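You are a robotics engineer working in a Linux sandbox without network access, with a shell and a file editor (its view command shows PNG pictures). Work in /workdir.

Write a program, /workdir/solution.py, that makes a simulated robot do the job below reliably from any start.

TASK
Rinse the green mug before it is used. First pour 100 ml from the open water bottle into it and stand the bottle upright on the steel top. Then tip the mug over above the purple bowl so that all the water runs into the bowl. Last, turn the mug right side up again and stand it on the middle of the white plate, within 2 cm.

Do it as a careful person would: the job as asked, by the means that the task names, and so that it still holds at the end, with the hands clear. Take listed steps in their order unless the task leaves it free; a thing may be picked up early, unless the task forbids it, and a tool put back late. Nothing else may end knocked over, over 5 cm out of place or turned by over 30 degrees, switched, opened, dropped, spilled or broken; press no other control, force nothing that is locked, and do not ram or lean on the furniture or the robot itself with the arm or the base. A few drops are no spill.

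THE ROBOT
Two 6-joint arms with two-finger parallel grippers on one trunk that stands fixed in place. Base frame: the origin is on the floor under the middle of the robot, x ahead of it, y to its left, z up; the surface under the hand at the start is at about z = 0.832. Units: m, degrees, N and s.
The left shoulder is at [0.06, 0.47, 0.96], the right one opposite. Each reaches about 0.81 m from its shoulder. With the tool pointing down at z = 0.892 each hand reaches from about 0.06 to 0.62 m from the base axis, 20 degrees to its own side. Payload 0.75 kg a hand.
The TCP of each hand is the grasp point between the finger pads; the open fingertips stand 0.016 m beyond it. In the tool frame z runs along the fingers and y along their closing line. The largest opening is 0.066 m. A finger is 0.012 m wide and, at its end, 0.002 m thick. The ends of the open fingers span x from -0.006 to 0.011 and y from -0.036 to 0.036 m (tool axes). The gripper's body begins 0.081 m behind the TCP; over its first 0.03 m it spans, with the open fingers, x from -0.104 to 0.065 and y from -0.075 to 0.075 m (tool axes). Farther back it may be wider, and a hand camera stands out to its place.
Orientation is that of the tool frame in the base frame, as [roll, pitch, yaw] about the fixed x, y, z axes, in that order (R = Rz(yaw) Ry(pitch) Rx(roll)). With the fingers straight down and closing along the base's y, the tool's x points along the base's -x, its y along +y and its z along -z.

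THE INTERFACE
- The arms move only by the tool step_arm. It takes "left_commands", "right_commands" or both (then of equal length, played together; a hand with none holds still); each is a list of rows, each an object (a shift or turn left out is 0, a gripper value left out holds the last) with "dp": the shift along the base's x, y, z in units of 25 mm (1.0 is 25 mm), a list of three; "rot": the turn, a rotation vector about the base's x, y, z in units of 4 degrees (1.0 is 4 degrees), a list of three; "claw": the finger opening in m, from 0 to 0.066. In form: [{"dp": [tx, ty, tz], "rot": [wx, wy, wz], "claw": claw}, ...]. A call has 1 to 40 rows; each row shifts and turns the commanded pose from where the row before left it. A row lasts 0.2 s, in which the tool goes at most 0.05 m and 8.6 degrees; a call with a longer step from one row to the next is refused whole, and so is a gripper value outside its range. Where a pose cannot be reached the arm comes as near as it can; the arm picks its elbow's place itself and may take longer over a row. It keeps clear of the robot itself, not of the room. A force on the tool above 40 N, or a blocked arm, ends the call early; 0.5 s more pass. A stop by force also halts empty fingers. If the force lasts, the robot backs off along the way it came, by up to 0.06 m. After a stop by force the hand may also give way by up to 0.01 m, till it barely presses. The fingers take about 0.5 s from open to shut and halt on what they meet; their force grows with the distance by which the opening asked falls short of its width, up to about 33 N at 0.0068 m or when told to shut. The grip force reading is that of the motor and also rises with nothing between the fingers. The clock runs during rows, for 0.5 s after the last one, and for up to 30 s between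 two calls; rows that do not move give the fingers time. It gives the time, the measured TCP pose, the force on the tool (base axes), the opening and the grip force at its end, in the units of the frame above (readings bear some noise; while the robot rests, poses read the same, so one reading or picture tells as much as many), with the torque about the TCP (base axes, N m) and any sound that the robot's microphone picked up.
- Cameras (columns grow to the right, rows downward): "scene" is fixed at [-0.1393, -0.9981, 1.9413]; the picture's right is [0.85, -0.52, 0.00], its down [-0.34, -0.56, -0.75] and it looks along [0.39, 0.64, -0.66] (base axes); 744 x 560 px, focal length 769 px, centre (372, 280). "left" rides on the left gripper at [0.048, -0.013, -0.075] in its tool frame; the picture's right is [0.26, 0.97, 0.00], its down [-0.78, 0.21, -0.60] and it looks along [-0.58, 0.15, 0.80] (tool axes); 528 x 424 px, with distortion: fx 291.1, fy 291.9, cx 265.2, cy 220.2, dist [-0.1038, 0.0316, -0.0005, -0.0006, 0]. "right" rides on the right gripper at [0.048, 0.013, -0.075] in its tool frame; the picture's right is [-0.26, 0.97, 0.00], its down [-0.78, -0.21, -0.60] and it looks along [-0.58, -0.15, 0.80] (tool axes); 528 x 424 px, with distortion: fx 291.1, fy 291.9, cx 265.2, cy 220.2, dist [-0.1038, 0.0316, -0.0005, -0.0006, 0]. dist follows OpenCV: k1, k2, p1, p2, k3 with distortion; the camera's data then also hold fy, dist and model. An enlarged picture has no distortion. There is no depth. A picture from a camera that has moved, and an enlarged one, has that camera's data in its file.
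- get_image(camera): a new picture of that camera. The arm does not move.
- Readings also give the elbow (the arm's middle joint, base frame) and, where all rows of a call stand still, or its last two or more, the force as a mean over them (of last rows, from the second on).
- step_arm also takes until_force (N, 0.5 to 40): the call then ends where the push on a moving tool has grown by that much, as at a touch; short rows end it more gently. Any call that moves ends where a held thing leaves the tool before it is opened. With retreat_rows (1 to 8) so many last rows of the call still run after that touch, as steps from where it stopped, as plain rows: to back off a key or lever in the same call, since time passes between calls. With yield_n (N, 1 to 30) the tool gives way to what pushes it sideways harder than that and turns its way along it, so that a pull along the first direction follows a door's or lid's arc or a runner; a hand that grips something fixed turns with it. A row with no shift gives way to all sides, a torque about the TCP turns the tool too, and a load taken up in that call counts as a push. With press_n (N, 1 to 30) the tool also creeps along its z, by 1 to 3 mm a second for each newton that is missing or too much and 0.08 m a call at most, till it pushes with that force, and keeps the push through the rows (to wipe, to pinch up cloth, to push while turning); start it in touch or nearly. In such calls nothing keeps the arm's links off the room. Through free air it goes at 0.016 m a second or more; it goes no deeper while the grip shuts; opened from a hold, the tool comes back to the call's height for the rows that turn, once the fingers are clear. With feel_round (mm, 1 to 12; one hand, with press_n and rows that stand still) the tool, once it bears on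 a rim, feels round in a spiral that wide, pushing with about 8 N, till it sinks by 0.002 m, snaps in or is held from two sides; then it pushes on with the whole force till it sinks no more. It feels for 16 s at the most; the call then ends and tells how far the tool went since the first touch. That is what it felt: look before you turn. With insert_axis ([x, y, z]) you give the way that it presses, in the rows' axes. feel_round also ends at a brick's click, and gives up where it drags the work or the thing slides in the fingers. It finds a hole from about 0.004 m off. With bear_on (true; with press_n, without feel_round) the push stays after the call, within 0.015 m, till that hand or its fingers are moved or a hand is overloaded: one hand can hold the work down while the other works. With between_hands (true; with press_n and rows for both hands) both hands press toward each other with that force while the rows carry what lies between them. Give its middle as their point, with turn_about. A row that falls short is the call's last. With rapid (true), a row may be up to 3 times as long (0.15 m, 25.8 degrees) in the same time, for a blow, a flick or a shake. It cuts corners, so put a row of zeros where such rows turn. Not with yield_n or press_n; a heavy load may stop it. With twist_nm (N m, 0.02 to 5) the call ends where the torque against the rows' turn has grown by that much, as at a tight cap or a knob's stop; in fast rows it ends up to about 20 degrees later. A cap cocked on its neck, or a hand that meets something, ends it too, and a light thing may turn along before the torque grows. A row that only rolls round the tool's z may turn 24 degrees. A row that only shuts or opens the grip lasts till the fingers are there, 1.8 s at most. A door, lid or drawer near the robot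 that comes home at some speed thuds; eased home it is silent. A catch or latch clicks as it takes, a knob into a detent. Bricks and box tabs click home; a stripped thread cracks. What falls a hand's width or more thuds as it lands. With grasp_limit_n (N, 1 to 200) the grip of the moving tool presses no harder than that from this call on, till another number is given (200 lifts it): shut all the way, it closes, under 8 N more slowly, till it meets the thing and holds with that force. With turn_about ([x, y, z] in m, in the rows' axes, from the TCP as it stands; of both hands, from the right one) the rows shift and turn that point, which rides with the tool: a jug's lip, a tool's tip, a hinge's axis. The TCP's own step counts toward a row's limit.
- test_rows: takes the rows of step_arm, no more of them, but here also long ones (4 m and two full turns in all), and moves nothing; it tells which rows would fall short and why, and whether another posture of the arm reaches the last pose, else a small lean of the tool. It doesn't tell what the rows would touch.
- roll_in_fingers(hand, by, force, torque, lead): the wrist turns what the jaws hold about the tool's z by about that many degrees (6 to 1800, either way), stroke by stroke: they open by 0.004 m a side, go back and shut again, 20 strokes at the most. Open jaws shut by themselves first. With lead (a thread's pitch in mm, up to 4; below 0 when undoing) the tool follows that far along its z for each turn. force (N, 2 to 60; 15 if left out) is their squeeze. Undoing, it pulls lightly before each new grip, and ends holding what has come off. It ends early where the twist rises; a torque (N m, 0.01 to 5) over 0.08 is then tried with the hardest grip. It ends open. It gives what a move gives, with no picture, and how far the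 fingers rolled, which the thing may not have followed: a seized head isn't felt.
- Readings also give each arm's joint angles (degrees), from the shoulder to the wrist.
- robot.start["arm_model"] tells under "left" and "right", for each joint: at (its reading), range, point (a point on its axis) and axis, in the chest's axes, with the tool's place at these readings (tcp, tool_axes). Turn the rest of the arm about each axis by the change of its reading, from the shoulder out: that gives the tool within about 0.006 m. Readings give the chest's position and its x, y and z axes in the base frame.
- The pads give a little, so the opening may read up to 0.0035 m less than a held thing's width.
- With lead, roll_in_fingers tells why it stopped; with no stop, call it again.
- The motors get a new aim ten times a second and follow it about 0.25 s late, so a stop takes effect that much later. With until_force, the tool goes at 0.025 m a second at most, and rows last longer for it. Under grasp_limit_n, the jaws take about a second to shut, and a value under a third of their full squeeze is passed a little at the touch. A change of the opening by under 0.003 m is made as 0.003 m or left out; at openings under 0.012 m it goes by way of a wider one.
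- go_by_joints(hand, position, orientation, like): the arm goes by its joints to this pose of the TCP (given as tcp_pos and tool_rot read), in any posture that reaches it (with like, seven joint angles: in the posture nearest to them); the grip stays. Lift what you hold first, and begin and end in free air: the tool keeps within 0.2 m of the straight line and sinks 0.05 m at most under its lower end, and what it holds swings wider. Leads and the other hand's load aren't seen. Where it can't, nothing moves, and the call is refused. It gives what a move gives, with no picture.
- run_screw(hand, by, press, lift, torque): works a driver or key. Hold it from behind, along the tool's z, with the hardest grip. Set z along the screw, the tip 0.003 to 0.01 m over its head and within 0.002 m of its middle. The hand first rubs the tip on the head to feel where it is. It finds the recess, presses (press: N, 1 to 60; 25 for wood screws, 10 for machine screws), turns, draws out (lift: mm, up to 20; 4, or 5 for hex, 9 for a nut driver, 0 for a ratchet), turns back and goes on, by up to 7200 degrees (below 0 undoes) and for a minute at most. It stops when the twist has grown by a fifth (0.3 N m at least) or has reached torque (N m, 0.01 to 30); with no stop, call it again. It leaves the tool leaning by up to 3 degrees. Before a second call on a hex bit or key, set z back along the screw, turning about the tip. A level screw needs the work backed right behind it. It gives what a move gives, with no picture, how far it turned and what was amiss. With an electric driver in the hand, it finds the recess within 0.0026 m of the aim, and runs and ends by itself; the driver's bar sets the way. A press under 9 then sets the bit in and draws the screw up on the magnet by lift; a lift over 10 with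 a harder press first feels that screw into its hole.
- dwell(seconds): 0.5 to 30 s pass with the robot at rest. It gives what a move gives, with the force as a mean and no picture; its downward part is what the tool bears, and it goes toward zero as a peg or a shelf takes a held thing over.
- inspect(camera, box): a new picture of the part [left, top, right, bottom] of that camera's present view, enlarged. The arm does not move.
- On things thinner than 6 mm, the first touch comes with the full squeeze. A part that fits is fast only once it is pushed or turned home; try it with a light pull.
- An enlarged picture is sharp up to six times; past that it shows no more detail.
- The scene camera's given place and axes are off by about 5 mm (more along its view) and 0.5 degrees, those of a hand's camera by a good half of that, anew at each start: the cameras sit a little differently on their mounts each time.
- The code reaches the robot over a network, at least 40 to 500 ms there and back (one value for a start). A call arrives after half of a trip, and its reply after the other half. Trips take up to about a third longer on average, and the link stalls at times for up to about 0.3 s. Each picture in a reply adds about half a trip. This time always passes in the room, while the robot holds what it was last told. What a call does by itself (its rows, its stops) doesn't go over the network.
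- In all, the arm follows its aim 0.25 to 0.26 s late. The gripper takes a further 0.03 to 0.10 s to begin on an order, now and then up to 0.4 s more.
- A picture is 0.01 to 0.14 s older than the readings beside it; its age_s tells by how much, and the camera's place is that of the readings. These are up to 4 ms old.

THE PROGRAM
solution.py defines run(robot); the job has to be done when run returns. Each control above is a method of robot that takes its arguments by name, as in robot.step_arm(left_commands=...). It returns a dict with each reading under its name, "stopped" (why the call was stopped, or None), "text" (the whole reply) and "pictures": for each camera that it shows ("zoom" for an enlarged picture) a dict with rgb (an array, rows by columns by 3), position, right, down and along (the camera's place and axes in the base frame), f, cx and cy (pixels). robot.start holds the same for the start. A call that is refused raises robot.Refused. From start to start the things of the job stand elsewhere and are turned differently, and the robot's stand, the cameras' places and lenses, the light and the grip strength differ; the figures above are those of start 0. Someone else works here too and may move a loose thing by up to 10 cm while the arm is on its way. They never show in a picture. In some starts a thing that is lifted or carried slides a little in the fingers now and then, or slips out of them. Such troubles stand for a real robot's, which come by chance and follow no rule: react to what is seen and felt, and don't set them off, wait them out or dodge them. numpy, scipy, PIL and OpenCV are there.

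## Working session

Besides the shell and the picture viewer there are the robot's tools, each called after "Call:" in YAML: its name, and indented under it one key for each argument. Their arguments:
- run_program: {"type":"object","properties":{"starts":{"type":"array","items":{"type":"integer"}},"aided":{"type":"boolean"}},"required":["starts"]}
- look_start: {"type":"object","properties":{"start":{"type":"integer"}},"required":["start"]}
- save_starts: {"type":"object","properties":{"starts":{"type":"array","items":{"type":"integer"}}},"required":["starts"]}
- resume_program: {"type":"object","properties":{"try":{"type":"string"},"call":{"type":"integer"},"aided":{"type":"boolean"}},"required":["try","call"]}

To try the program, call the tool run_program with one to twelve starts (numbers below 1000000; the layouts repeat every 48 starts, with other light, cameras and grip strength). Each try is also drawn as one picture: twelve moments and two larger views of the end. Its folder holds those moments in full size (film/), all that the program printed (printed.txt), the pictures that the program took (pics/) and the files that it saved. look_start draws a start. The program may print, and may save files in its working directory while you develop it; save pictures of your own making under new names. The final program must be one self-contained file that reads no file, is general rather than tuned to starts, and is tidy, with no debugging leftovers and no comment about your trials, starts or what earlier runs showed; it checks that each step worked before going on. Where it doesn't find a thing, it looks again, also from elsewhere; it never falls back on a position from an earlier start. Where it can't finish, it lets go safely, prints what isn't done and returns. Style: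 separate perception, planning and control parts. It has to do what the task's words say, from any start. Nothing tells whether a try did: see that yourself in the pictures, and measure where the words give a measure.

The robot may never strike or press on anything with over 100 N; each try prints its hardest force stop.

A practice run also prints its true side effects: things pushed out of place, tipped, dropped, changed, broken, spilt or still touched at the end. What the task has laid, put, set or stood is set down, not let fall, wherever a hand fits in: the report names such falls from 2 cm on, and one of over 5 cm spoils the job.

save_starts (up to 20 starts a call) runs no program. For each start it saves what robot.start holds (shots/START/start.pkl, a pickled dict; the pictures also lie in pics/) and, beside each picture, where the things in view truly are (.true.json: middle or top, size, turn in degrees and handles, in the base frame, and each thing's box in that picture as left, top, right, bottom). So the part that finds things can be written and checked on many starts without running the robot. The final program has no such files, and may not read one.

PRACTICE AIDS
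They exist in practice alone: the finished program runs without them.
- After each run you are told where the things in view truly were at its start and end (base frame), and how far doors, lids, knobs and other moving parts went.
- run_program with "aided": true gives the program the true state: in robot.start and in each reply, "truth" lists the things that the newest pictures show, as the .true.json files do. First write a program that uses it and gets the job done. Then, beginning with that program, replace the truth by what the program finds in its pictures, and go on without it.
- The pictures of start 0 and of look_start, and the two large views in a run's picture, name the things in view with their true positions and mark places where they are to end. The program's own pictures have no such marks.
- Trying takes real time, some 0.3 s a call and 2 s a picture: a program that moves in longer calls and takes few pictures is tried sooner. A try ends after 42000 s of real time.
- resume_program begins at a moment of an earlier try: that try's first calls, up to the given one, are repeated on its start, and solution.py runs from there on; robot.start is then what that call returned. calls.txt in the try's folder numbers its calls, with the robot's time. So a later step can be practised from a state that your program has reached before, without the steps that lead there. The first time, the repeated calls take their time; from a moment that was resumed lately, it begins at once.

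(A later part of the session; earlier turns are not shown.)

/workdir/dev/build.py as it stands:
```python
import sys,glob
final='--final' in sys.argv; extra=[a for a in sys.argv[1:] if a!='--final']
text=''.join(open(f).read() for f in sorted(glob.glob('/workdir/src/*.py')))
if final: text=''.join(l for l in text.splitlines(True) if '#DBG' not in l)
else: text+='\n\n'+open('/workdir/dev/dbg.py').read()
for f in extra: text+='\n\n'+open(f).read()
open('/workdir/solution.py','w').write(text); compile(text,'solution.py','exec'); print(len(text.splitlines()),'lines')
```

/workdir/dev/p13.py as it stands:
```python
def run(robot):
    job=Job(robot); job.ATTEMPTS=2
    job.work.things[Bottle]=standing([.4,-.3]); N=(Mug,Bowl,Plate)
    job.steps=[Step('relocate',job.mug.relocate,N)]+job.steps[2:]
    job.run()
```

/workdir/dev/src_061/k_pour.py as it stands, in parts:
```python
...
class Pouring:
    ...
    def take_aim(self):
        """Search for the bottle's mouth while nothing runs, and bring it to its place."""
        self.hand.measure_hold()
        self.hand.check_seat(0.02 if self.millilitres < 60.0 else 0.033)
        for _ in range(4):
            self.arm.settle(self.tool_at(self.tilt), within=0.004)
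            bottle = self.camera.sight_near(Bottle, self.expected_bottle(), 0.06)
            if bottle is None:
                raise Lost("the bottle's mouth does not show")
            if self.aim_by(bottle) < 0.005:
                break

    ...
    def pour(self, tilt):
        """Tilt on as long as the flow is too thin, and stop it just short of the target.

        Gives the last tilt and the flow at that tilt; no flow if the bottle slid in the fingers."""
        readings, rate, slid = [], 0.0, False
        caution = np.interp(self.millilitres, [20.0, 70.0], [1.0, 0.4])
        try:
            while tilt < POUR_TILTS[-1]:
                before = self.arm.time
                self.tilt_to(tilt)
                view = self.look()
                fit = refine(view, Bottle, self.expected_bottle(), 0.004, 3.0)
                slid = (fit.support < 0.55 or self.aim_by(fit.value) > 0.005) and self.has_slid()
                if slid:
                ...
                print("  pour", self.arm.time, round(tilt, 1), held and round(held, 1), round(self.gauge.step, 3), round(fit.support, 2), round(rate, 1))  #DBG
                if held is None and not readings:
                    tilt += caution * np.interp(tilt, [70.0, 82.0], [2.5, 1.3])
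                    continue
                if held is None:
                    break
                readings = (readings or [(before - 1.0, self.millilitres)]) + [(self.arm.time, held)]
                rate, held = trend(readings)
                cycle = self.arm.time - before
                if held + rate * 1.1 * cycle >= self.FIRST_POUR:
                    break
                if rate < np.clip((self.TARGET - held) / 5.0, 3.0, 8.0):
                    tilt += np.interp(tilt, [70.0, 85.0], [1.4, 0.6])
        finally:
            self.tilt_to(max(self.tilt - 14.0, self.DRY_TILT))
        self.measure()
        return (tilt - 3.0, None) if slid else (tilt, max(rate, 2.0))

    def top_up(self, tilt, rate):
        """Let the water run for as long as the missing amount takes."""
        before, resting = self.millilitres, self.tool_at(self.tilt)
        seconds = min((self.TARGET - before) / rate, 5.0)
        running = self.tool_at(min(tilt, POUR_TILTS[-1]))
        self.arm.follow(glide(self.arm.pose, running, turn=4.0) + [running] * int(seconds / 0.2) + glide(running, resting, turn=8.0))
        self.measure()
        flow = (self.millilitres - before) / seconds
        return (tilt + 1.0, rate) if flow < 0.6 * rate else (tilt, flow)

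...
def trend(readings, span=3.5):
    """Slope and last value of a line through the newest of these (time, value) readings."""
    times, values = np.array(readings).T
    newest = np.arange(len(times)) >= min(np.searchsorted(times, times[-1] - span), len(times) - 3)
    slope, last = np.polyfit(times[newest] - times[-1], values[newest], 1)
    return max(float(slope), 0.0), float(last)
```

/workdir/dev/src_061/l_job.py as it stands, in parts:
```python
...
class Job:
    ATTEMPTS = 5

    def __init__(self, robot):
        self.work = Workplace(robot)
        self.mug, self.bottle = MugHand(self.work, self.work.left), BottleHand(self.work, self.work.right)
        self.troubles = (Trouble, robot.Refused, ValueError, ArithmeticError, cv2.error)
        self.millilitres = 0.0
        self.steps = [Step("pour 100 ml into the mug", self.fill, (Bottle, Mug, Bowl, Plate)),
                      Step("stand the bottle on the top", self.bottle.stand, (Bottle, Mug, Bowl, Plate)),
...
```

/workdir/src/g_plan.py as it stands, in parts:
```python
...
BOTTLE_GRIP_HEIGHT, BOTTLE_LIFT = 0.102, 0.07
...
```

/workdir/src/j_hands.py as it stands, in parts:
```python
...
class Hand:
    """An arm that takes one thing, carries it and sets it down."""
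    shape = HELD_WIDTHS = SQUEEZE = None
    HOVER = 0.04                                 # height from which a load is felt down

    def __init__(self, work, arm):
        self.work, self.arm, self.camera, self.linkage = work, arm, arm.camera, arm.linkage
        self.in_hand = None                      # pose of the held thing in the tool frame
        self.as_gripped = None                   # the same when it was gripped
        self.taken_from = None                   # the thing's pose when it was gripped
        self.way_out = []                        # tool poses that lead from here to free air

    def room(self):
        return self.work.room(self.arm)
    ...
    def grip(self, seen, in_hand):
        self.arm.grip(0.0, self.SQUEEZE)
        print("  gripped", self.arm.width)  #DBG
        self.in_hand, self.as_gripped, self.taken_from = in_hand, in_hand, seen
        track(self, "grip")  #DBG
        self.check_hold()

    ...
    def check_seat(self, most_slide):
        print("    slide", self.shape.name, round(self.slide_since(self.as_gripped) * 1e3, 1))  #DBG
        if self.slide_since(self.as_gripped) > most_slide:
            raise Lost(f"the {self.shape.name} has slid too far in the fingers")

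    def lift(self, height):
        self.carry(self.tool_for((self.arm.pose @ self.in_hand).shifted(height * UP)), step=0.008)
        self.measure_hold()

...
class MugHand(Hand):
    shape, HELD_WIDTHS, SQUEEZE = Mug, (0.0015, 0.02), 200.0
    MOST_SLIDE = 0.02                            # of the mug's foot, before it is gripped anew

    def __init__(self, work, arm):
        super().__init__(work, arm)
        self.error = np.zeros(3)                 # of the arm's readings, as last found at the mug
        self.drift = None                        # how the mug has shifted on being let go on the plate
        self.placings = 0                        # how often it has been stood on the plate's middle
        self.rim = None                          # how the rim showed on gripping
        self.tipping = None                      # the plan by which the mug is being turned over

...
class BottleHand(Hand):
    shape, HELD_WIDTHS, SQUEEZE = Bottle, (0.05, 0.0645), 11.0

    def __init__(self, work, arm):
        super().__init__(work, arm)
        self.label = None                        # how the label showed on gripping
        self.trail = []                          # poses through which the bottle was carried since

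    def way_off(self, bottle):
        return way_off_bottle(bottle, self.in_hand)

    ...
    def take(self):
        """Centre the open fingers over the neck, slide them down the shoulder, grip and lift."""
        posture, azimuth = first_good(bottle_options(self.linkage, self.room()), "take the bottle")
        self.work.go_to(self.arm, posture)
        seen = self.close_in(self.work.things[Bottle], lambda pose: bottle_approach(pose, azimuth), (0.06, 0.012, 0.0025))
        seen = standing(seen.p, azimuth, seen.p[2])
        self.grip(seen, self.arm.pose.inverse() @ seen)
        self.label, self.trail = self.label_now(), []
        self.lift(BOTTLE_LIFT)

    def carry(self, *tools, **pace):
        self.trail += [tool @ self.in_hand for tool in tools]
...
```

Call:
run_program:
  starts: [14,13,42,28]
  aided: true

```text
start 14: the program ran to its end; ended at 262 s after 245 calls; force stops 0; side effects: none; picture: runs/067_start14/film.png
truly, at the start (base frame, m): sparkling water bottle middle [0.32, -0.253, 0.938], turned 71.0 degrees; mug middle [0.257, 0.195, 0.879], turned -90.0 degrees; steel draining top top [0.54, -0.01, 0.832], turned -90.0 degrees; purple mixing bowl middle [0.736, 0.156, 0.879], turned 22.0 degrees; dinner plate middle [0.413, -0.035, 0.844], turned -179.0 degrees; lid middle [0.48, -0.25, 0.838], turned -90.0 degrees
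truly, at the end (base frame, m): sparkling water bottle middle [0.317, -0.248, 0.938], turned 82.0 degrees; mug middle [0.413, -0.044, 0.886], turned -69.0 degrees; steel draining top top [0.54, -0.01, 0.832], turned -90.0 degrees; purple mixing bowl middle [0.736, 0.156, 0.879], turned 22.0 degrees; dinner plate middle [0.413, -0.035, 0.844], turned -179.0 degrees
@@ measured 89.0 0.159 30.66
@@ measured 104.4 0.162 34.78
@@ took -172 -96 0.004 [-20.  -5.   7.] lean 4
@@ bowl [-4. 26. -6.] 2.9 ('err rad/tan/z', [-14.0, -1.0, -3.0], 20, 'lever', 0.471)
@@ brim 0.054 [ 0.1  1.  -0.5 -0.4  0.9  0.6] ('err rad/tan/z', [-13.0, -4.0, -2.0], 49, 'lever', 0.615)
@@ tipped [-0.1  0.   1.4  0.4 -0.7 -0.4] ('err rad/tan/z', [-14.0, -27.0, 4.0], 149, 'lever', 0.599)
@@ off 10.7 drift rad/tan [-4.4 -2.8 -3.2] axis [-7.  8.  4.] -65
The job is done.

start 13: the program ran to its end; ended at 360 s after 292 calls; force stops 0; side effects: none; picture: runs/067_start13/film.png
truly, at the start (base frame, m): sparkling water bottle middle [0.27, -0.176, 0.938], turned 103.0 degrees; mug middle [0.258, 0.254, 0.879], turned -90.0 degrees; steel draining top top [0.54, 0.09, 0.832], turned -90.0 degrees; purple mixing bowl middle [0.771, 0.364, 0.879], turned 118.0 degrees; dinner plate middle [0.392, 0.033, 0.844], turned -91.0 degrees; tap spout middle [0.733, -0.569, 1.132], turned to 0.0 degrees (shut 0.0, open -50.0)
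truly, at the end (base frame, m): sparkling water bottle middle [0.277, -0.176, 0.938], turned 100.0 degrees; mug middle [0.381, 0.032, 0.886], turned -160.0 degrees; steel draining top top [0.54, 0.09, 0.832], turned -90.0 degrees; purple mixing bowl middle [0.771, 0.364, 0.879], turned 118.0 degrees; dinner plate middle [0.392, 0.033, 0.844], turned -91.0 degrees
truly, parts that move: tap spout turns from 0 (shut) to -50 (open) degrees: 0 at the start, 0 to 0 on the way, 0 at the end
@@ relocate [0.3798 0.0058 0.8395] 0.065
@@ took -81 96 0.0053 [-13.   6.   3.] lean 3
@@ stood ([0.354, -0.001, 0.886], 0) -160
@@ measured 88.5 0.144 30.53
@@ measured 100.7 0.153 33.79
@@ took -81 96 0.0046 [-14.   5.   5.] lean 3
@@ bowl [-0. -0.  0.] None ('err rad/tan/z', [-1.0, -7.0, 4.0], 22, 'lever', 0.471)
@@ brim 0.053 [ 0.3  0.9 -0.  -0.2 -0.1 -0.3] ('err rad/tan/z', [-2.0, -12.0, 9.0], 51, 'lever', 0.609)
@@ tipped [-0.3 -0.5  0.6  0.2 -0.4  0.2] ('err rad/tan/z', [-16.0, -29.0, 15.0], 151, 'lever', 0.588)
@@ off 10.7 drift rad/tan [-1.7 -1.5 -1.9] axis [6. 4. 6.] -152
The job is done.

start 42: the program ran to its end; ended at 569 s after 458 calls; force stops 0; side effects: none; picture: runs/067_start42/film.png
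truly, at the start (base frame, m): sparkling water bottle middle [0.372, -0.23, 0.938], turned -100.0 degrees; mug middle [0.308, 0.177, 0.879], turned -90.0 degrees; steel draining top top [0.54, -0.01, 0.832], turned -90.0 degrees; purple mixing bowl middle [0.531, 0.279, 0.879], turned 122.0 degrees; dinner plate middle [0.341, -0.03, 0.844], turned -90.0 degrees; lid middle [0.48, -0.25, 0.838], turned -90.0 degrees
truly, at the end (base frame, m): sparkling water bottle middle [0.36, -0.232, 0.938], turned -36.0 degrees; mug middle [0.346, -0.04, 0.886], turned -97.0 degrees; steel draining top top [0.54, -0.01, 0.832], turned -90.0 degrees; purple mixing bowl middle [0.531, 0.279, 0.879], turned 122.0 degrees; dinner plate middle [0.341, -0.03, 0.844], turned -90.0 degrees
Trouble while trying to pour 100 ml into the mug: the bottle has slid too far in the fingers
Trouble while trying to pour 100 ml into the mug: the bottle has slid too far in the fingers
Trouble while trying to pour 100 ml into the mug: the bottle has slid too far in the fingers
@@ measured 96.7 0.172 32.71
@@ measured 100.8 0.175 33.82
@@ took -140 96 0.0049 [-4.  2.  8.] lean 2
@@ bowl [14. -8. -3.] 2.8 ('err rad/tan/z', [19.0, -17.0, -2.0], 23, 'lever', 0.25)
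@@ brim 0.026 [-0.3  0.5  0.1 -0.6  0.4  0.7] ('err rad/tan/z', [23.0, -11.0, 2.0], 52, 'lever', 0.438)
@@ tipped [ 0.1  0.3  0.1  1.1 -0.2 -1. ] ('err rad/tan/z', [10.0, -9.0, 17.0], 151, 'lever', 0.39)
@@ off 10.7 drift rad/tan [ 3.1  3.9 -2.7] axis [7. 8. 5.] -101
The job is done.

start 28: the program ran to its end; ended at 379 s after 268 calls; force stops 0; side effects: none; picture: runs/067_start28/film.png
truly, at the start (base frame, m): sparkling water bottle middle [0.361, -0.284, 0.938], turned -175.0 degrees; mug middle [0.277, 0.322, 0.879], turned -90.0 degrees; steel draining top top [0.54, -0.01, 0.832], turned -90.0 degrees; purple mixing bowl middle [0.648, 0.245, 0.879], turned -81.0 degrees; dinner plate middle [0.321, 0.078, 0.844], turned -1.0 degrees; lid middle [0.48, -0.25, 0.838], turned -90.0 degrees
truly, at the end (base frame, m): sparkling water bottle middle [0.362, -0.284, 0.938], turned -175.0 degrees; mug middle [0.312, 0.078, 0.886], turned -171.0 degrees; steel draining top top [0.54, -0.01, 0.832], turned -90.0 degrees; purple mixing bowl middle [0.648, 0.245, 0.879], turned -81.0 degrees; dinner plate middle [0.321, 0.078, 0.844], turned -1.0 degrees
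@@ relocate [0.5398 0.0292 0.832 ] 0.065
@@ took -104 -96 0.0049 [-10.  -9.   7.] lean 4
@@ stood ([0.522, 0.015, 0.879], 0) -148
@@ measured 70.1 0.138 25.57
@@ measured 81.1 0.15 28.53
@@ measured 94.9 0.151 32.26
@@ measured 98.0 0.155 33.07
@@ took -81 96 0.0049 [-10.  -4.   8.] lean 15
@@ bowl [34.  2. -2.] 4.2 ('err rad/tan/z', [31.0, 17.0, 1.0], 22, 'lever', 0.404)
@@ brim 0.03 [-0.4  0.2  0.7  0.8  0.1 -0.9] ('err rad/tan/z', [33.0, 12.0, 2.0], 50, 'lever', 0.565)
@@ tipped [ 0.3  0.4 -0.3 -1.  -0.1  0.7] ('err rad/tan/z', [27.0, -5.0, 11.0], 149, 'lever', 0.538)
@@ off 9.9 drift rad/tan [ 1.3 -1.  -1.3] axis [8. 2. 6.] -156
The job is done.
```

```bash
cd /workdir; ls runs/067_start14 | head -20; cat runs/067_start14/printed.txt | tail -5; grep -n "pour\|measured\|aim" runs/067_start14/log.txt | tail -30
```

```text
calls.txt
d001_bottle.jpg
d002_mug.jpg
d003_plate.jpg
d004_bowl.jpg
d005_mug.jpg
d006_mug.jpg
d007_plate.jpg
d008_bowl.jpg
d009_mug.jpg
d010_bottle.jpg
d011_bottle.jpg
d012_plate.jpg
d013_bowl.jpg
d014_mug.jpg
d015_bowl.jpg
d016_mug.jpg
d017_mug.jpg
d018_mug.jpg
d019_held.jpg
@@ bowl [-4. 26. -6.] 2.9 ('err rad/tan/z', [-14.0, -1.0, -3.0], 20, 'lever', 0.471)
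@@ brim 0.054 [ 0.1  1.  -0.5 -0.4  0.9  0.6] ('err rad/tan/z', [-13.0, -4.0, -2.0], 49, 'lever', 0.615)
@@ tipped [-0.1  0.   1.4  0.4 -0.7 -0.4] ('err rad/tan/z', [-14.0, -27.0, 4.0], 149, 'lever', 0.599)
@@ off 10.7 drift rad/tan [-4.4 -2.8 -3.2] axis [-7.  8.  4.] -65
The job is done.
72:  aim 81.1 [ 0.0787 -0.0579 -0.3574]
73:  pour 76.4 81.1 None 0.003 0.86 0.0
74:  aim 82.5 [-0.4483  0.0543  0.8573]
75:  pour 77.6 82.5 None 0.002 0.86 0.0
76:  aim 83.8 [0.5732 0.1805 0.3941]
77:  pour 78.8 83.8 None 0.004 0.87 0.0
78:  aim 85.1 [-0.3589 -0.058  -0.6612]
79:  pour 80.1 85.1 None 0.005 0.85 0.0
80:  aim 86.4 [-0.6666  0.5041  0.5042]
81:  pour 81.3 86.4 None 0.012 0.85 0.0
82:  aim 87.7 [ 0.5558 -0.1189  0.2255]
83:  pour 82.6 87.7 28.8 0.065 0.85 0.0
84:  aim 87.7 [-0.0245 -0.2109  0.5432]
85:  pour 83.8 87.7 30.6 0.048 0.84 12.5
86:  aim 87.7 [ 0.3018  0.332  -0.0874]
87:  pour 85.0 87.7 37.9 0.08 0.85 9.3
88:  aim 88.3 [-0.0982 -0.0618 -0.145 ]
89:  pour 86.3 88.3 56.0 0.131 0.85 3.8
90:  aim 88.3 [ 0.0715 -0.0867  0.1184]
91:  pour 87.5 88.3 59.5 0.122 0.85 10.2
92:  aim 88.3 [-0.3012  0.0745 -0.1277]
93:  pour 88.7 88.3 68.5 0.143 0.86 8.7
94:  aim 88.9 [ 0.3542 -0.0833  0.2922]
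95:  pour 90.0 88.9 63.5 0.136 0.86 5.2
96:  aim 89.5 [-0.6005  0.2671 -0.293 ]
97:  pour 91.2 89.5 73.6 0.143 0.84 1.5
98:  aim 90.1 [ 0.1275 -0.035   0.4171]
99:  pour 92.4 90.1 83.2 0.149 0.84 2.0
100:@@ measured 89.0 0.159 30.66
102:@@ measured 104.4 0.162 34.78
```

View /workdir/runs/067_start14/film.png

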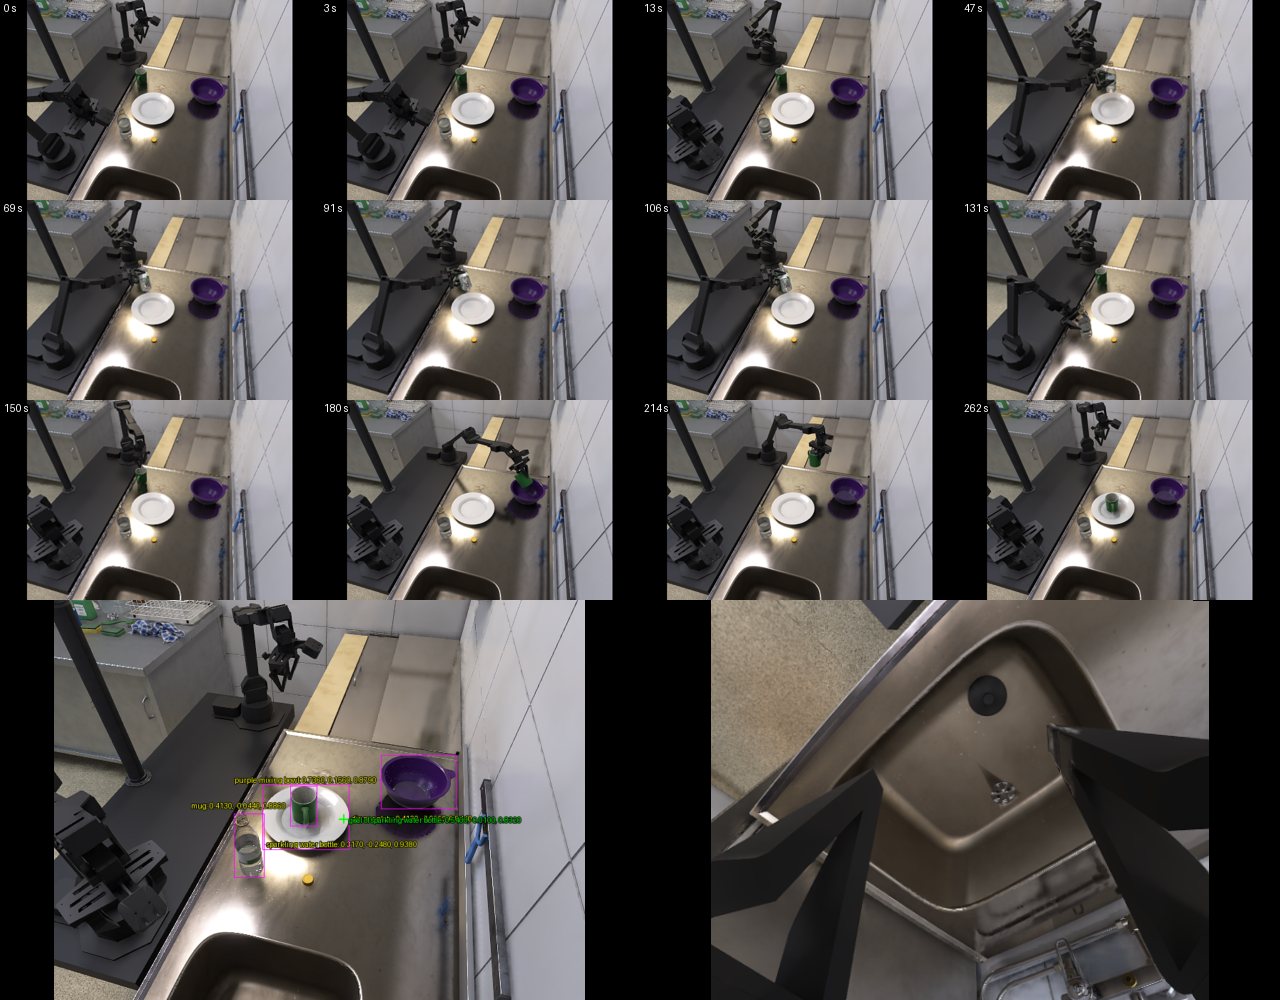

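```bash
cd /workdir; grep -n "label\|track bottle\|Trouble\|slide\|gripped\|touch\|measured" runs/067_start42/log.txt | cut -c1-190 | head -90
```

```text
24:  gripped 0.0582
25:    track bottle grip 37 err [ 9. -5.  3.] tilt 1 0 at [0.375, -0.23, 0.939] w 0.0582
26:    track bottle carry 41 err [  7.  -6. -23.] tilt 3 1 at [0.374, -0.231, 0.976] w 0.0575
27:  label 28.5 0.45 0.09
30:    track bottle carry 48 err [ 8. -5.  1.] tilt 1 2 at [0.39, 0.056, 1.001] w 0.0573
31:  label 29.5 0.42 0.1
32:    track bottle carry 53 err [ 6. -2. -1.] tilt 42 44 at [0.369, 0.102, 0.993] w 0.0573
33:  label 29.5 0.4 0.08
34:    slide bottle 29.5
35:Trouble while trying to pour 100 ml into the mug: the bottle has slid too far in the fingers
38:  label 29.5 0.4 0.08
39:  label 29.0 0.41 0.06
40:  label 27.5 0.41 0.09
42:    track bottle hover 67 err [ 8. -6.  4.] tilt 4 1 at [0.37, -0.232, 0.978] w 0.0572
43:    touch right 37 33/3.4(5) 26/4.3(6) 21/4.5(6) 17/4.1(6) 13/3.4(8) 9/4.3(7) 5/3.8(5) 1/4.2(7) -1/8.2(12) end [-2.2  1.9 -0.6]
44:    track bottle down 77 err [ 8. -6.  4.] tilt 3 1 at [0.372, -0.229, 0.94] w 0.0572
66:  gripped 0.0582
67:    track bottle grip 131 err [ 9. -5.  3.] tilt 0 0 at [0.367, -0.231, 0.939] w 0.0582
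68:    track bottle carry 135 err [  8.  -5. -21.] tilt 3 2 at [0.366, -0.232, 0.976] w 0.0576
69:  label 25.5 0.5 0.12
72:    track bottle carry 142 err [ 8. -4. -1.] tilt 3 1 at [0.392, 0.058, 1.001] w 0.0576
73:  label 25.5 0.46 0.11
74:    track bottle carry 147 err [ 7. -3. -3.] tilt 42 44 at [0.369, 0.1, 0.992] w 0.0575
75:  label 26.0 0.41 0.13
76:    slide bottle 26.0
77:Trouble while trying to pour 100 ml into the mug: the bottle has slid too far in the fingers
80:  label 26.0 0.41 0.13
81:  label 26.0 0.48 0.12
82:  label 30.5 0.42 0.21
84:    track bottle hover 161 err [ 7. -8.  3.] tilt 4 0 at [0.363, -0.234, 0.981] w 0.0566
85:    touch right 41 35/3.6(9) 28/3.2(11) 25/2.7(10) 20/4.2(7) 17/3.1(8) 12/2.8(10) 9/3.5(10) 6/4.1(5) 3/2.4(4) 1/5.8(8) 1/11.0(12) end [3.8 2.5 0.6]
86:    track bottle down 173 err [ 7. -8.  3.] tilt 3 1 at [0.369, -0.231, 0.94] w 0.0566
111:  gripped 0.0584
112:    track bottle grip 230 err [ 9. -6.  3.] tilt 1 0 at [0.367, -0.234, 0.939] w 0.0584
113:    track bottle carry 234 err [  9.  -4. -18.] tilt 3 1 at [0.366, -0.232, 0.979] w 0.0582
114:  label 24.0 0.46 0.25
117:    track bottle carry 241 err [ 9. -5.  1.] tilt 3 1 at [0.393, 0.055, 1.002] w 0.0582
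118:  label 24.0 0.43 0.25
119:    track bottle carry 246 err [ 8. -3. -1.] tilt 42 44 at [0.368, 0.103, 0.994] w 0.0582
120:  label 23.5 0.44 0.27
121:    slide bottle 23.5
122:Trouble while trying to pour 100 ml into the mug: the bottle has slid too far in the fingers
125:  label 23.5 0.44 0.27
126:  label 24.0 0.45 0.25
127:  label 29.0 0.37 0.24
129:    track bottle hover 260 err [ 9. -4.  4.] tilt 3 0 at [0.362, -0.234, 0.98] w 0.0582
130:    touch right 39 33/4.3(5) 25/3.5(5) 21/3.8(4) 17/3.4(4) 12/3.3(4) 7/4.3(4) 3/1.4(2) -1/3.9(4) -1/6.6(7) end [-0.5  0.6 -1.2]
131:    track bottle down 270 err [ 9. -3.  4.] tilt 3 0 at [0.365, -0.231, 0.939] w 0.0582
156:  gripped 0.0584
157:    track bottle grip 323 err [ 9. -6.  3.] tilt 1 0 at [0.363, -0.233, 0.939] w 0.0584
158:    track bottle carry 326 err [10. -7.  3.] tilt 2 1 at [0.365, -0.232, 1.0] w 0.0578
159:  label 0.0 0.93 0.22
162:    track bottle carry 334 err [ 6. -8. -4.] tilt 3 1 at [0.39, 0.051, 0.999] w 0.0569
163:  label 3.5 0.55 0.26
164:    track bottle carry 339 err [ 5. -6. -0.] tilt 42 44 at [0.368, 0.097, 0.994] w 0.0572
165:  label 2.5 0.43 0.26
166:    slide bottle 2.5
173:  label 3.0 0.47 0.27
175:  label 2.5 0.44 0.27
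177:  label 2.5 0.42 0.25
179:  label 2.5 0.43 0.24
181:  label 2.5 0.44 0.25
183:  label 2.5 0.44 0.27
227:@@ measured 96.7 0.172 32.71
228:  label 2.5 0.44 0.23
229:@@ measured 100.8 0.175 33.82
232:  label 3.0 0.45 0.23
233:  label 6.5 0.39 0.29
234:  label 7.0 0.46 0.22
236:    track bottle hover 414 err [  8. -12.   6.] tilt 6 0 at [0.361, -0.237, 0.982] w 0.0566
237:    touch right 39 33/2.7(6) 26/4.5(7) 23/3.9(6) 20/4.6(5) 16/4.5(5) 11/4.3(8) 7/4.9(8) 3/5.3(6) -1/4.6(8) -2/8.9(13) end [ 0.9  3.  -2.1]
238:    track bottle down 425 err [  8. -11.   6.] tilt 5 0 at [0.363, -0.235, 0.94] w 0.0566
249:  gripped 0.0049
254:    slide mug 1.4
261:    slide mug 4.1
286:    touch left 39 37/1.9(3) 27/2.4(12) 23/2.5(13) 18/2.4(20) 17/1.5(3) 12/0.5(15) 9/2.1(4) 7/2.9(4) 3/2.9(3) -1/4.5(22) -2/5.9(13) end [ 1.5 -1.7 -2.4]
```

```bash
cd /workdir; grep -n "pour \|measured" runs/067_start28/log.txt | tail -22; grep -n "sight.*bowl" runs/067_start*/log.txt | cut -c1-170 | grep left
```

```text
72:  pour 134.4 49.0 None 0.003 0.6 0.0
74:  pour 136.3 51.5 None 0.003 0.66 0.0
76:  pour 138.0 54.0 None 0.004 0.66 0.0
78:  pour 139.7 56.5 None 0.002 0.71 0.0
80:  pour 141.5 59.0 None 0.003 0.67 0.0
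82:  pour 143.2 61.5 None 0.003 0.68 0.0
84:  pour 144.8 64.0 None 0.002 0.76 0.0
86:  pour 146.5 66.5 None 0.003 0.82 0.0
88:  pour 148.3 69.0 None 0.003 0.8 0.0
90:  pour 150.0 71.5 None 0.003 0.78 0.0
92:  pour 151.8 73.8 None 0.003 0.83 0.0
94:  pour 153.5 76.0 None 0.003 0.87 0.0
96:  pour 155.2 77.9 None 0.002 0.87 0.0
98:  pour 156.8 79.6 None 0.029 0.86 0.0
100:  pour 158.5 81.1 19.2 0.065 0.87 0.0
102:  pour 160.2 81.9 46.0 0.129 0.86 7.1
104:  pour 162.0 81.9 54.5 0.121 0.88 10.1
106:  pour 163.6 81.9 77.9 0.122 0.86 10.0
107:@@ measured 70.1 0.138 25.57
109:@@ measured 81.1 0.15 28.53
111:@@ measured 94.9 0.151 32.26
113:@@ measured 98.0 0.155 33.07
runs/067_start14/log.txt:134:  sight left bowl 0 0.77 0.85 fit [0.7151 0.1411 0.8368] 2.9 0.8 4.3
runs/067_start28/log.txt:145:  sight left bowl 0 0.38 0.87 fit [0.655  0.2401 0.8277] 4.2 0.87 12.4
runs/067_start42/log.txt:258:  sight left bowl 0 0.9 0.98 fit [0.5308 0.2755 0.8265] 2.8 0.96 9.2
```

```bash
cd /workdir; for d in runs/0[4-6]*; do if [ -f $d/log.txt ] && grep -q "label" $d/log.txt; then echo -n "$(basename $d): "; grep -E "^  label|^  gripped 0.0[56]" $d/log.txt | awk '{if($1=="gripped"){printf "| G "; last=-99} else { if (($2-last)>2.4||(last-$2)>2.4) {printf "%s ",$2; last=$2}}}'; echo; fi; done | cut -c1-150
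```

```text
057_start15: | G -0.5 
057_start19: | G 2.0 5.0 8.0 
057_start20: | G 0.5 5.0 8.0 13.0 
057_start21: | G 2.5 
057_start22: | G 0.0 8.5 
057_start23: | G 19.0 
057_start24: | G 0.0 4.0 
057_start25: | G 2.0 
057_start26: | G 0.5 
057_start27: | G 0.0 
057_start28: | G -0.5 3.5 6.5 
067_start13: | G 2.0 4.5 
067_start14: | G -1.0 
067_start28: | G 0.0 
067_start42: | G 28.5 | G 25.5 30.5 | G 24.0 29.0 | G 0.0 3.5 6.5 
```

```bash
cd /workdir; cp -r src dev/src_067; python3 - <<'E'
import sys; sys.path.insert(0,'dev'); from ed import *
sub('k_pour','''        readings, rate, slid = [], 0.0, False
''','''        readings, flow, slid = [], 3.0, False
        rate = 0  #DBG
''')
sub('k_pour','''                cycle = self.arm.time - before
''','''                flow = max(rate, trend(readings, span=7.0)[0], 3.0)        # waves may hide the rise for a while
                cycle = self.arm.time - before
''')
sub('k_pour','''(tilt, max(rate, 2.0))''','''(tilt, flow)''')
sub('k_pour','''        self.hand.check_seat(0.02 if self.millilitres < 60.0 else 0.033)
''','''        self.hand.check_seat(BottleHand.MOST_SLIDE if self.millilitres < 60.0 else 0.033)
''')
sub('j_hands','''    HOVER = 0.04                                 # height from which a load is felt down
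''','''    HOVER = 0.04                                 # height from which a load is felt down
    MOST_SLIDE = 0.02                            # of the load's foot, before it is gripped anew
''')
sub('j_hands','''    MOST_SLIDE = 0.02                            # of the mug's foot, before it is gripped anew
''','')
sub('j_hands','''        self.lift(BOTTLE_LIFT)
''','''        self.lift(BOTTLE_LIFT)
        self.check_seat(self.MOST_SLIDE)
''')
sub('j_hands','''        self.arm.grip(0.0, self.SQUEEZE)
''','''        self.arm.grip(0.0, float(np.interp(self.slips, [0, 3], self.SQUEEZES)))
''')
sub('j_hands','''    shape = HELD_WIDTHS = SQUEEZE = None
''','''    shape = HELD_WIDTHS = None
    SQUEEZES = (200.0, 200.0)                    # limit of the grip at first, and after several slips
''')
sub('j_hands','''    shape, HELD_WIDTHS, SQUEEZE = Mug, (0.0015, 0.02), 200.0
''','''    shape, HELD_WIDTHS = Mug, (0.0015, 0.02)
''')
sub('j_hands','''    shape, HELD_WIDTHS, SQUEEZE = Bottle, (0.05, 0.0645), 11.0
''','''    shape, HELD_WIDTHS, SQUEEZES = Bottle, (0.05, 0.0645), (11.0, 14.0)       # its thin wall takes no hard grip
''')
sub('j_hands','''        self.way_out = []                        # tool poses that lead from here to free air
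''','''        self.way_out = []                        # tool poses that lead from here to free air
        self.slips = 0
''')
sub('j_hands','''> most_slide:
''','''> most_slide:
            self.slips += 1
''')
sub('l_job','ATTEMPTS = 5','ATTEMPTS = 6')
E
grep -n "SQUEEZE\b" -r src dev/p13.py; python3 dev/build.py
```

```text
2254 lines
```

Call:
run_program:
  starts: [23,63,77,48]
  aided: true

```text
start 23: the program ran to its end; ended at 132 s after 156 calls; force stops 0; side effects: mug tipped; picture: runs/068_start23/film.png
truly, at the start (base frame, m): sparkling water bottle middle [0.361, -0.216, 0.938], turned 123.0 degrees; mug middle [0.316, 0.223, 0.879], turned -90.0 degrees; steel draining top top [0.54, -0.01, 0.832], turned -90.0 degrees; purple mixing bowl middle [0.729, 0.172, 0.879], turned -22.0 degrees; dinner plate middle [0.37, 0.007, 0.844], turned -90.0 degrees; lid middle [0.48, -0.25, 0.838], turned -90.0 degrees
truly, at the end (base frame, m): sparkling water bottle middle [0.361, -0.216, 0.938], turned 123.0 degrees; mug middle [0.364, -0.018, 0.869], turned -159.0 degrees; steel draining top top [0.54, -0.01, 0.832], turned -90.0 degrees; purple mixing bowl middle [0.729, 0.172, 0.879], turned -22.0 degrees; dinner plate middle [0.37, 0.007, 0.844], turned -90.0 degrees
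@@ relocate [ 0.3411 -0.0342  0.8395] 0.065
@@ took -81 96 0.0052 [10. 11.  3.] lean 1
@@ stop left stopped in row 13 (left hand): [ 1.3 -3.8  3.1] [ 57.  20.  69.  -0.  90. 102.] 0.531 35.9
Trouble while trying to pour 100 ml into the mug: the left arm was stopped: stopped in row 13 (left hand): the held thing left the tool; the commanded pose is now the measured one
Trouble while trying to look around: the mug or its handle does not show
Trouble while trying to look around: the mug or its handle does not show
Trouble while trying to look around: the mug or its handle does not show
Trouble while trying to look around: the mug or its handle does not show
Trouble while trying to look around: the mug or its handle does not show
Not done: pour 100 ml into the mug; stand the bottle on the top; empty the mug into the bowl; stand the mug on the plate

start 63: the program ran to its end; ended at 318 s after 313 calls; force stops 2, the hardest at 40 N; side effects: none; picture: runs/068_start63/film.png
truly, at the start (base frame, m): sparkling water bottle middle [0.3, -0.323, 0.938], turned 135.0 degrees; mug middle [0.298, 0.231, 0.879], turned -90.0 degrees; steel draining top top [0.54, -0.01, 0.832], turned -90.0 degrees; purple mixing bowl middle [0.692, 0.181, 0.879], turned 26.0 degrees; dinner plate middle [0.37, 0.004, 0.844], turned -90.0 degrees; lid middle [0.48, -0.25, 0.838], turned -90.0 degrees
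truly, at the end (base frame, m): sparkling water bottle middle [0.298, -0.32, 0.938], turned 142.0 degrees; mug middle [0.359, 0.0, 0.886], turned -158.0 degrees; steel draining top top [0.54, -0.01, 0.832], turned -90.0 degrees; purple mixing bowl middle [0.692, 0.181, 0.879], turned 26.0 degrees; dinner plate middle [0.37, 0.004, 0.844], turned -90.0 degrees
@@ relocate [ 0.3418 -0.0358  0.8395] 0.065
@@ took -81 96 0.0052 [-5. 14.  2.] lean 5
@@ stood ([0.333, -0.029, 0.886], 0) -166
@@ measured 101.6 0.155 34.05
@@ took -82 96 0.0037 [ 3. 20.  3.] lean 4
@@ bowl [109. -73.  72.] 21.1 ('err rad/tan/z', [121.0, -28.0, 80.0], 22, 'lever', 0.472)
@@ bowl [-109.   73.  -72.] None ('err rad/tan/z', [-10.0, -11.0, 9.0], 23, 'lever', 0.404)
@@ bowl [ 32. -30.  -2.] 6.3 ('err rad/tan/z', [34.0, -24.0, 6.0], 22, 'lever', 0.471)
@@ brim 0.049 [ 0.   0.8  0.2 -0.2  1.4  0.1] ('err rad/tan/z', [32.0, -31.0, 13.0], 50, 'lever', 0.613)
@@ tipped [ 0.1 -0.5  0.5  0.8 -1.5 -0.8] ('err rad/tan/z', [11.0, -53.0, 6.0], 153, 'lever', 0.597)
@@ stop left stopped in row 32 (left hand): [ 9.2 -4.5  2.3] [ 26.  43.  54.  -1.  34. -89.] 0.565 258.6
@@ stop left stopped in row 4 (left hand):  [ 5.4 -2.7  2.5] [ 26.  42.  52.   0.  38. -90.] 0.568 260.1
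@@ anchored left [ 0.5 -1.7  5.4 -0.5 -6.7  0.6] (np.float64(0.014088172490759185), np.float64(3.0141214868602795))
@@ off 11.9 drift rad/tan [-1.9 -2.9 -1.3] axis [6. 2. 6.] -155
The job is done.

start 77: the program ran to its end; ended at 543 s after 446 calls; force stops 0; side effects: none; picture: runs/068_start77/film.png
truly, at the start (base frame, m): sparkling water bottle middle [0.444, -0.314, 0.938], turned 10.0 degrees; mug middle [0.33, 0.266, 0.879], turned -90.0 degrees; steel draining top top [0.59, -0.01, 0.832], turned -90.0 degrees; purple mixing bowl middle [0.711, 0.212, 0.879], turned -13.0 degrees; dinner plate middle [0.372, -0.049, 0.844], turned 104.0 degrees; lid middle [0.53, -0.25, 0.838], turned -90.0 degrees
truly, at the end (base frame, m): sparkling water bottle middle [0.445, -0.317, 0.938], turned 41.0 degrees; mug middle [0.371, -0.052, 0.886], turned -121.0 degrees; steel draining top top [0.59, -0.01, 0.832], turned -90.0 degrees; purple mixing bowl middle [0.711, 0.212, 0.879], turned -13.0 degrees; dinner plate middle [0.372, -0.049, 0.844], turned 104.0 degrees
@@ relocate [0.319  0.1386 0.832 ] 0.065
@@ took -81 96 0.005 [20. 20.  9.] lean 7
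@@ stood ([0.325, 0.149, 0.879], 0) -157
Trouble while trying to pour 100 ml into the mug: the bottle has slid too far in the fingers
@@ measured 86.3 0.17 29.93
@@ measured 97.5 0.171 32.95
@@ took -89 96 0.0046 [20. 20.  5.] lean 7
@@ bowl [ 16. -22.   3.] 7.2 ('err rad/tan/z', [25.0, -5.0, 0.0], 18, 'lever', 0.474)
@@ brim 0.061 [ 0.   0.2  0.4 -0.1  0.3 -0.3] ('err rad/tan/z', [26.0, 3.0, 0.0], 48, 'lever', 0.611)
@@ tipped [ 0.   0.8 -0.4  0.3 -0.2  0.3] ('err rad/tan/z', [36.0, 50.0, 11.0], 147, 'lever', 0.601)
@@ off 21.0 drift rad/tan [-6.  11.6 -1.8] axis [16. 14.  6.] -149
Trouble while trying to stand the mug on the plate: the mug stands 21 mm off the plate's middle
@@ took -94 96 0.005 [20. 20.  3.] lean 9
@@ off 14.2 drift rad/tan [-9.9  9.4 -1.6] axis [ 8. 12.  6.] -145
The job is done.

start 48: the program ran to its end; ended at 480 s after 463 calls; force stops 0; side effects: spilled 39 ml or g; something was spilt; picture: runs/068_start48/film.png
truly, at the start (base frame, m): sparkling water bottle middle [0.446, -0.427, 0.938], turned -71.0 degrees; mug middle [0.251, 0.098, 0.879], turned -90.0 degrees; steel draining top top [0.54, -0.06, 0.832], turned -90.0 degrees; purple mixing bowl middle [0.662, 0.16, 0.879], turned 158.0 degrees; dinner plate middle [0.37, -0.137, 0.844], turned -90.0 degrees; lid middle [0.48, -0.3, 0.838], turned -90.0 degrees
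truly, at the end (base frame, m): sparkling water bottle middle [0.448, -0.421, 0.938], turned -51.0 degrees; mug middle [0.372, -0.13, 0.886], turned 35.0 degrees; steel draining top top [0.54, -0.06, 0.832], turned -90.0 degrees; purple mixing bowl middle [0.662, 0.16, 0.879], turned 158.0 degrees; dinner plate middle [0.37, -0.137, 0.844], turned -90.0 degrees; lid middle [0.48, -0.3, 0.838], turned -90.0 degrees
truly, parts that move: tap spout turns from 0 (shut) to -50 (open) degrees: 0 at the start, 0 to 0 on the way, 0 at the end
@@ measured 91.9 0.175 31.43
@@ measured 102.5 0.172 34.29
@@ took -157 96 0.0048 [-13.  -4.   6.] lean 3
@@ bowl [24. -7. -1.] 2.8 ('err rad/tan/z', [37.0, 3.0, -4.0], 22, 'lever', 0.475)
@@ brim 0.048 [-0.   0.8 -0.   0.2  0.9 -0.7] ('err rad/tan/z', [31.0, 2.0, 10.0], 50, 'lever', 0.585)
Trouble while trying to empty the mug into the bowl: the mug has slid or the bowl was moved
@@ took -148 96 0.0038 [-13.  -4.   6.] lean 2
@@ stop left stopped in row 23 (left hand): [-5.7  4.8 -7.4] [ 42.   9.  63.  -9. 102. -21.] 0.545 232.9
Trouble while trying to empty the mug into the bowl: the left arm was stopped: stopped in row 23 (left hand): the held thing left the tool; the commanded pose is now the measured one
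@@ took 63 96 0.0048 [-10.  -8.   4.] lean 2
@@ bowl [17. -3.  0.] 2.4 ('err rad/tan/z', [29.0, -2.0, -3.0], 21, 'lever', 0.471)
@@ brim 0.048 [-0.2  0.5  0.2 -0.3  0.3  0.1] ('err rad/tan/z', [31.0, -5.0, -0.0], 50, 'lever', 0.596)
@@ tipped [ 0.3  0.4 -0.4  0.4 -0.1 -0.6] ('err rad/tan/z', [31.0, -15.0, 9.0], 150, 'lever', 0.577)
@@ off 17.5 drift rad/tan [ 3.5 -2.5 -1. ] axis [ -3. -17.   6.] 54
Trouble while trying to stand the mug on the plate: the mug stands 18 mm off the plate's middle
@@ took 67 -96 0.0038 [-1. -4.  4.] lean 26
@@ off 13.1 drift rad/tan [-6.4 -6.1 -0.8] axis [-12.  -5.   7.] 51
The job is done.
```

```bash
cd /workdir; sed -n 1,60p runs/068_start23/log.txt | cut -c1-190; sed -n 25,50p runs/068_start23/calls.txt | cut -c1-200
```

```text
mount [ 3.0789  3.0631 -3.0939] 0.866195163211307
mount [-2.3719 -1.1012  0.933 ] 0.9103531708588471
  sight scene bottle 0 0.68 0.91 fit [ 0.3578 -0.2124  0.8477] 0.3 0.91 6.6
  sight scene mug 0 0.64 0.94 fit [0.3135 0.2466 0.8574] 0.3 0.9 1.5
  sight scene plate 0 0.99 1.0 fit [0.3636 0.0071 0.848 ] 0.9 1.0 0.7
  sight scene bowl 0 0.9 0.82 fit [0.708  0.1846 0.8504] 0.7 0.84 0.7
    plan look at the mug 4.33
  sight left mug 0 0.79 1.0 fit [0.3066 0.2545 0.834 ] 3.6 1.0 0.3
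    handle score 0.78
    plan place the mug for filling 0.8
    plan move the mug 1.25
@@ relocate [ 0.3411 -0.0342  0.8395] 0.065
  sight left mug 0 0.62 0.86 fit [0.3134 0.2393 0.836 ] 1.2 0.75 0.3
  stage 0 off [17.3067  6.8325  9.2209] 1.0
    settled left [ 1.5 -1.2  0.4] 0.3 0 lead [-0.1 -1.8  0.2  0.  -0.1 -0. ]
  sight left mug 0 0.75 0.91 fit [0.3122 0.2407 0.8352] 1.4 0.92 0.3
  stage 1 off [-2.8374  1.6055 -1.2151] 0.7
    settled left [0.4 0.2 1.5] 0.4 0 lead [ 0.1 -0.1  0.2 -0.1 -0.2 -0.1]
  gripped 0.0052
    track mug grip 26 err [ 2.  1. -3.] tilt 2 1 at [0.313, 0.223, 0.88] w 0.0052
@@ took -81 96 0.0052 [10. 11.  3.] lean 1
    track mug carry 29 err [  3.   2. -18.] tilt 1 2 at [0.312, 0.224, 0.924] w 0.005
  held [1.0, 1.0, 1.0, 1.0] 1.0 [-0.7 -0.  -1.8] [ -0.    0.3 -12.7]
  sight scene plate 0 1.0 0.97 fit [0.3636 0.007  0.8478] 0.9 0.94 0.7
  sight scene bowl 0 0.91 0.82 fit [0.708  0.1845 0.8503] 0.6 0.85 0.7
    plan look at the plate 1.52
@@ stop left stopped in row 13 (left hand): [ 1.3 -3.8  3.1] [ 57.  20.  69.  -0.  90. 102.] 0.531 35.9
Trouble while trying to pour 100 ml into the mug: the left arm was stopped: stopped in row 13 (left hand): the held thing left the tool; the commanded pose is now the measured one
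  sight scene bottle 0 0.69 0.91 fit [ 0.3574 -0.2132  0.8471] 0.3 0.91 6.7
  sight scene mug 0 0.55 0.28 fit [ 0.3738 -0.094   0.8313] 0.3 0.03 9.1
  sight scene mug 3 0.28 0.2 fit [ 0.3471 -0.2051  0.8372] 0.2 0.15 10.7
  sight scene mug 1 0.47 0.01 fit [ 0.3395 -0.065   0.8376] 0.1 0.04 10.1
    plan look around 2.03
  sight left mug 4 0.25 0.54 fit [ 0.3409 -0.0164  0.7301] 6.3 0.73 1.4
  sight scene plate 1 0.86 0.9 fit [0.3636 0.0071 0.8479] 0.9 1.0 0.7
  sight scene bowl 0 0.9 0.82 fit [0.708  0.1845 0.8504] 0.6 0.84 0.7
    plan look at the mug 2.09
  sight left mug 0 0.69 0.2 fit [0.4251 0.0418 0.8272] 3.1 0.14 7.1
  sight left mug 1 0.62 0.12 fit [0.3808 0.0125 0.877 ] 27.6 0.2 3.3
  sight left mug 6 0.48 0.04 fit [ 0.3825 -0.0102  0.8966] 0.7 0.16 3.6
Trouble while trying to look around: the mug or its handle does not show
  sight scene bottle 0 0.69 0.91 fit [ 0.3573 -0.2136  0.8468] 0.3 0.91 6.7
  sight scene mug 0 0.55 0.28 fit [ 0.3742 -0.0933  0.8333] 0.1 0.04 7.0
  sight scene mug 3 0.28 0.2 fit [ 0.3463 -0.2099  0.8336] 0.1 0.16 12.4
  sight scene mug 1 0.47 0.13 fit [ 0.3463 -0.0503  0.8361] 0.1 0.03 8.9
    plan look around 2.03
  sight left mug 4 0.26 0.53 fit [ 0.3412 -0.0165  0.7296] 6.3 0.73 1.4
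  sight scene plate 1 0.86 0.9 fit [0.3637 0.0071 0.848 ] 0.9 1.0 0.7
  sight scene bowl 0 0.9 0.82 fit [0.708  0.1846 0.8504] 0.6 0.84 0.7
    plan look at the mug 2.1
  sight left mug 0 0.71 0.2 fit [0.4297 0.0379 0.823 ] 2.0 0.12 6.7
  sight left mug 1 0.62 0.11 fit [ 0.4463 -0.004   0.7693] 7.3 0.14 10.7
  sight left mug 2 0.59 0.04 fit [0.3926 0.0032 0.8675] 0.0 0.02 15.2
Trouble while trying to look around: the mug or its handle does not show
  sight scene bottle 0 0.69 0.91 fit [ 0.3573 -0.2134  0.847 ] 0.3 0.91 6.7
  sight scene mug 0 0.55 0.27 fit [ 0.3777 -0.0892  0.8368] 0.1 0.04 9.5
  sight scene mug 3 0.28 0.2 fit [ 0.3476 -0.2045  0.8377] 0.2 0.16 10.9
  sight scene mug 1 0.47 0.01 fit [ 0.3386 -0.0613  0.8396] 0.1 0.03 11.1
    plan look around 2.03
  sight left mug 5 0.26 0.5 fit [ 0.3407 -0.0171  0.7296] 6.3 0.73 1.4
25 26.2 s get_image
26 28.6 s step_arm
27 28.7 s get_image
28 28.8 s get_image
29 29.0 s get_image
30 29.2 s inspect
31 29.3 s get_image
32 29.5 s inspect
33 32.3 s go_by_joints
34 35.9 s step_arm
35 37.1 s step_arm
36 39.8 s go_by_joints
37 42.8 s step_arm
38 46.2 s step_arm
39 47.9 s go_by_joints
40 47.9 s get_image
41 48.3 s inspect
42 48.5 s get_image
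43 49.0 s inspect
44 49.1 s inspect
45 49.3 s inspect
46 51.6 s go_by_joints
47 51.7 s get_image
48 52.0 s inspect
49 54.4 s go_by_joints
50 54.5 s get_image
```

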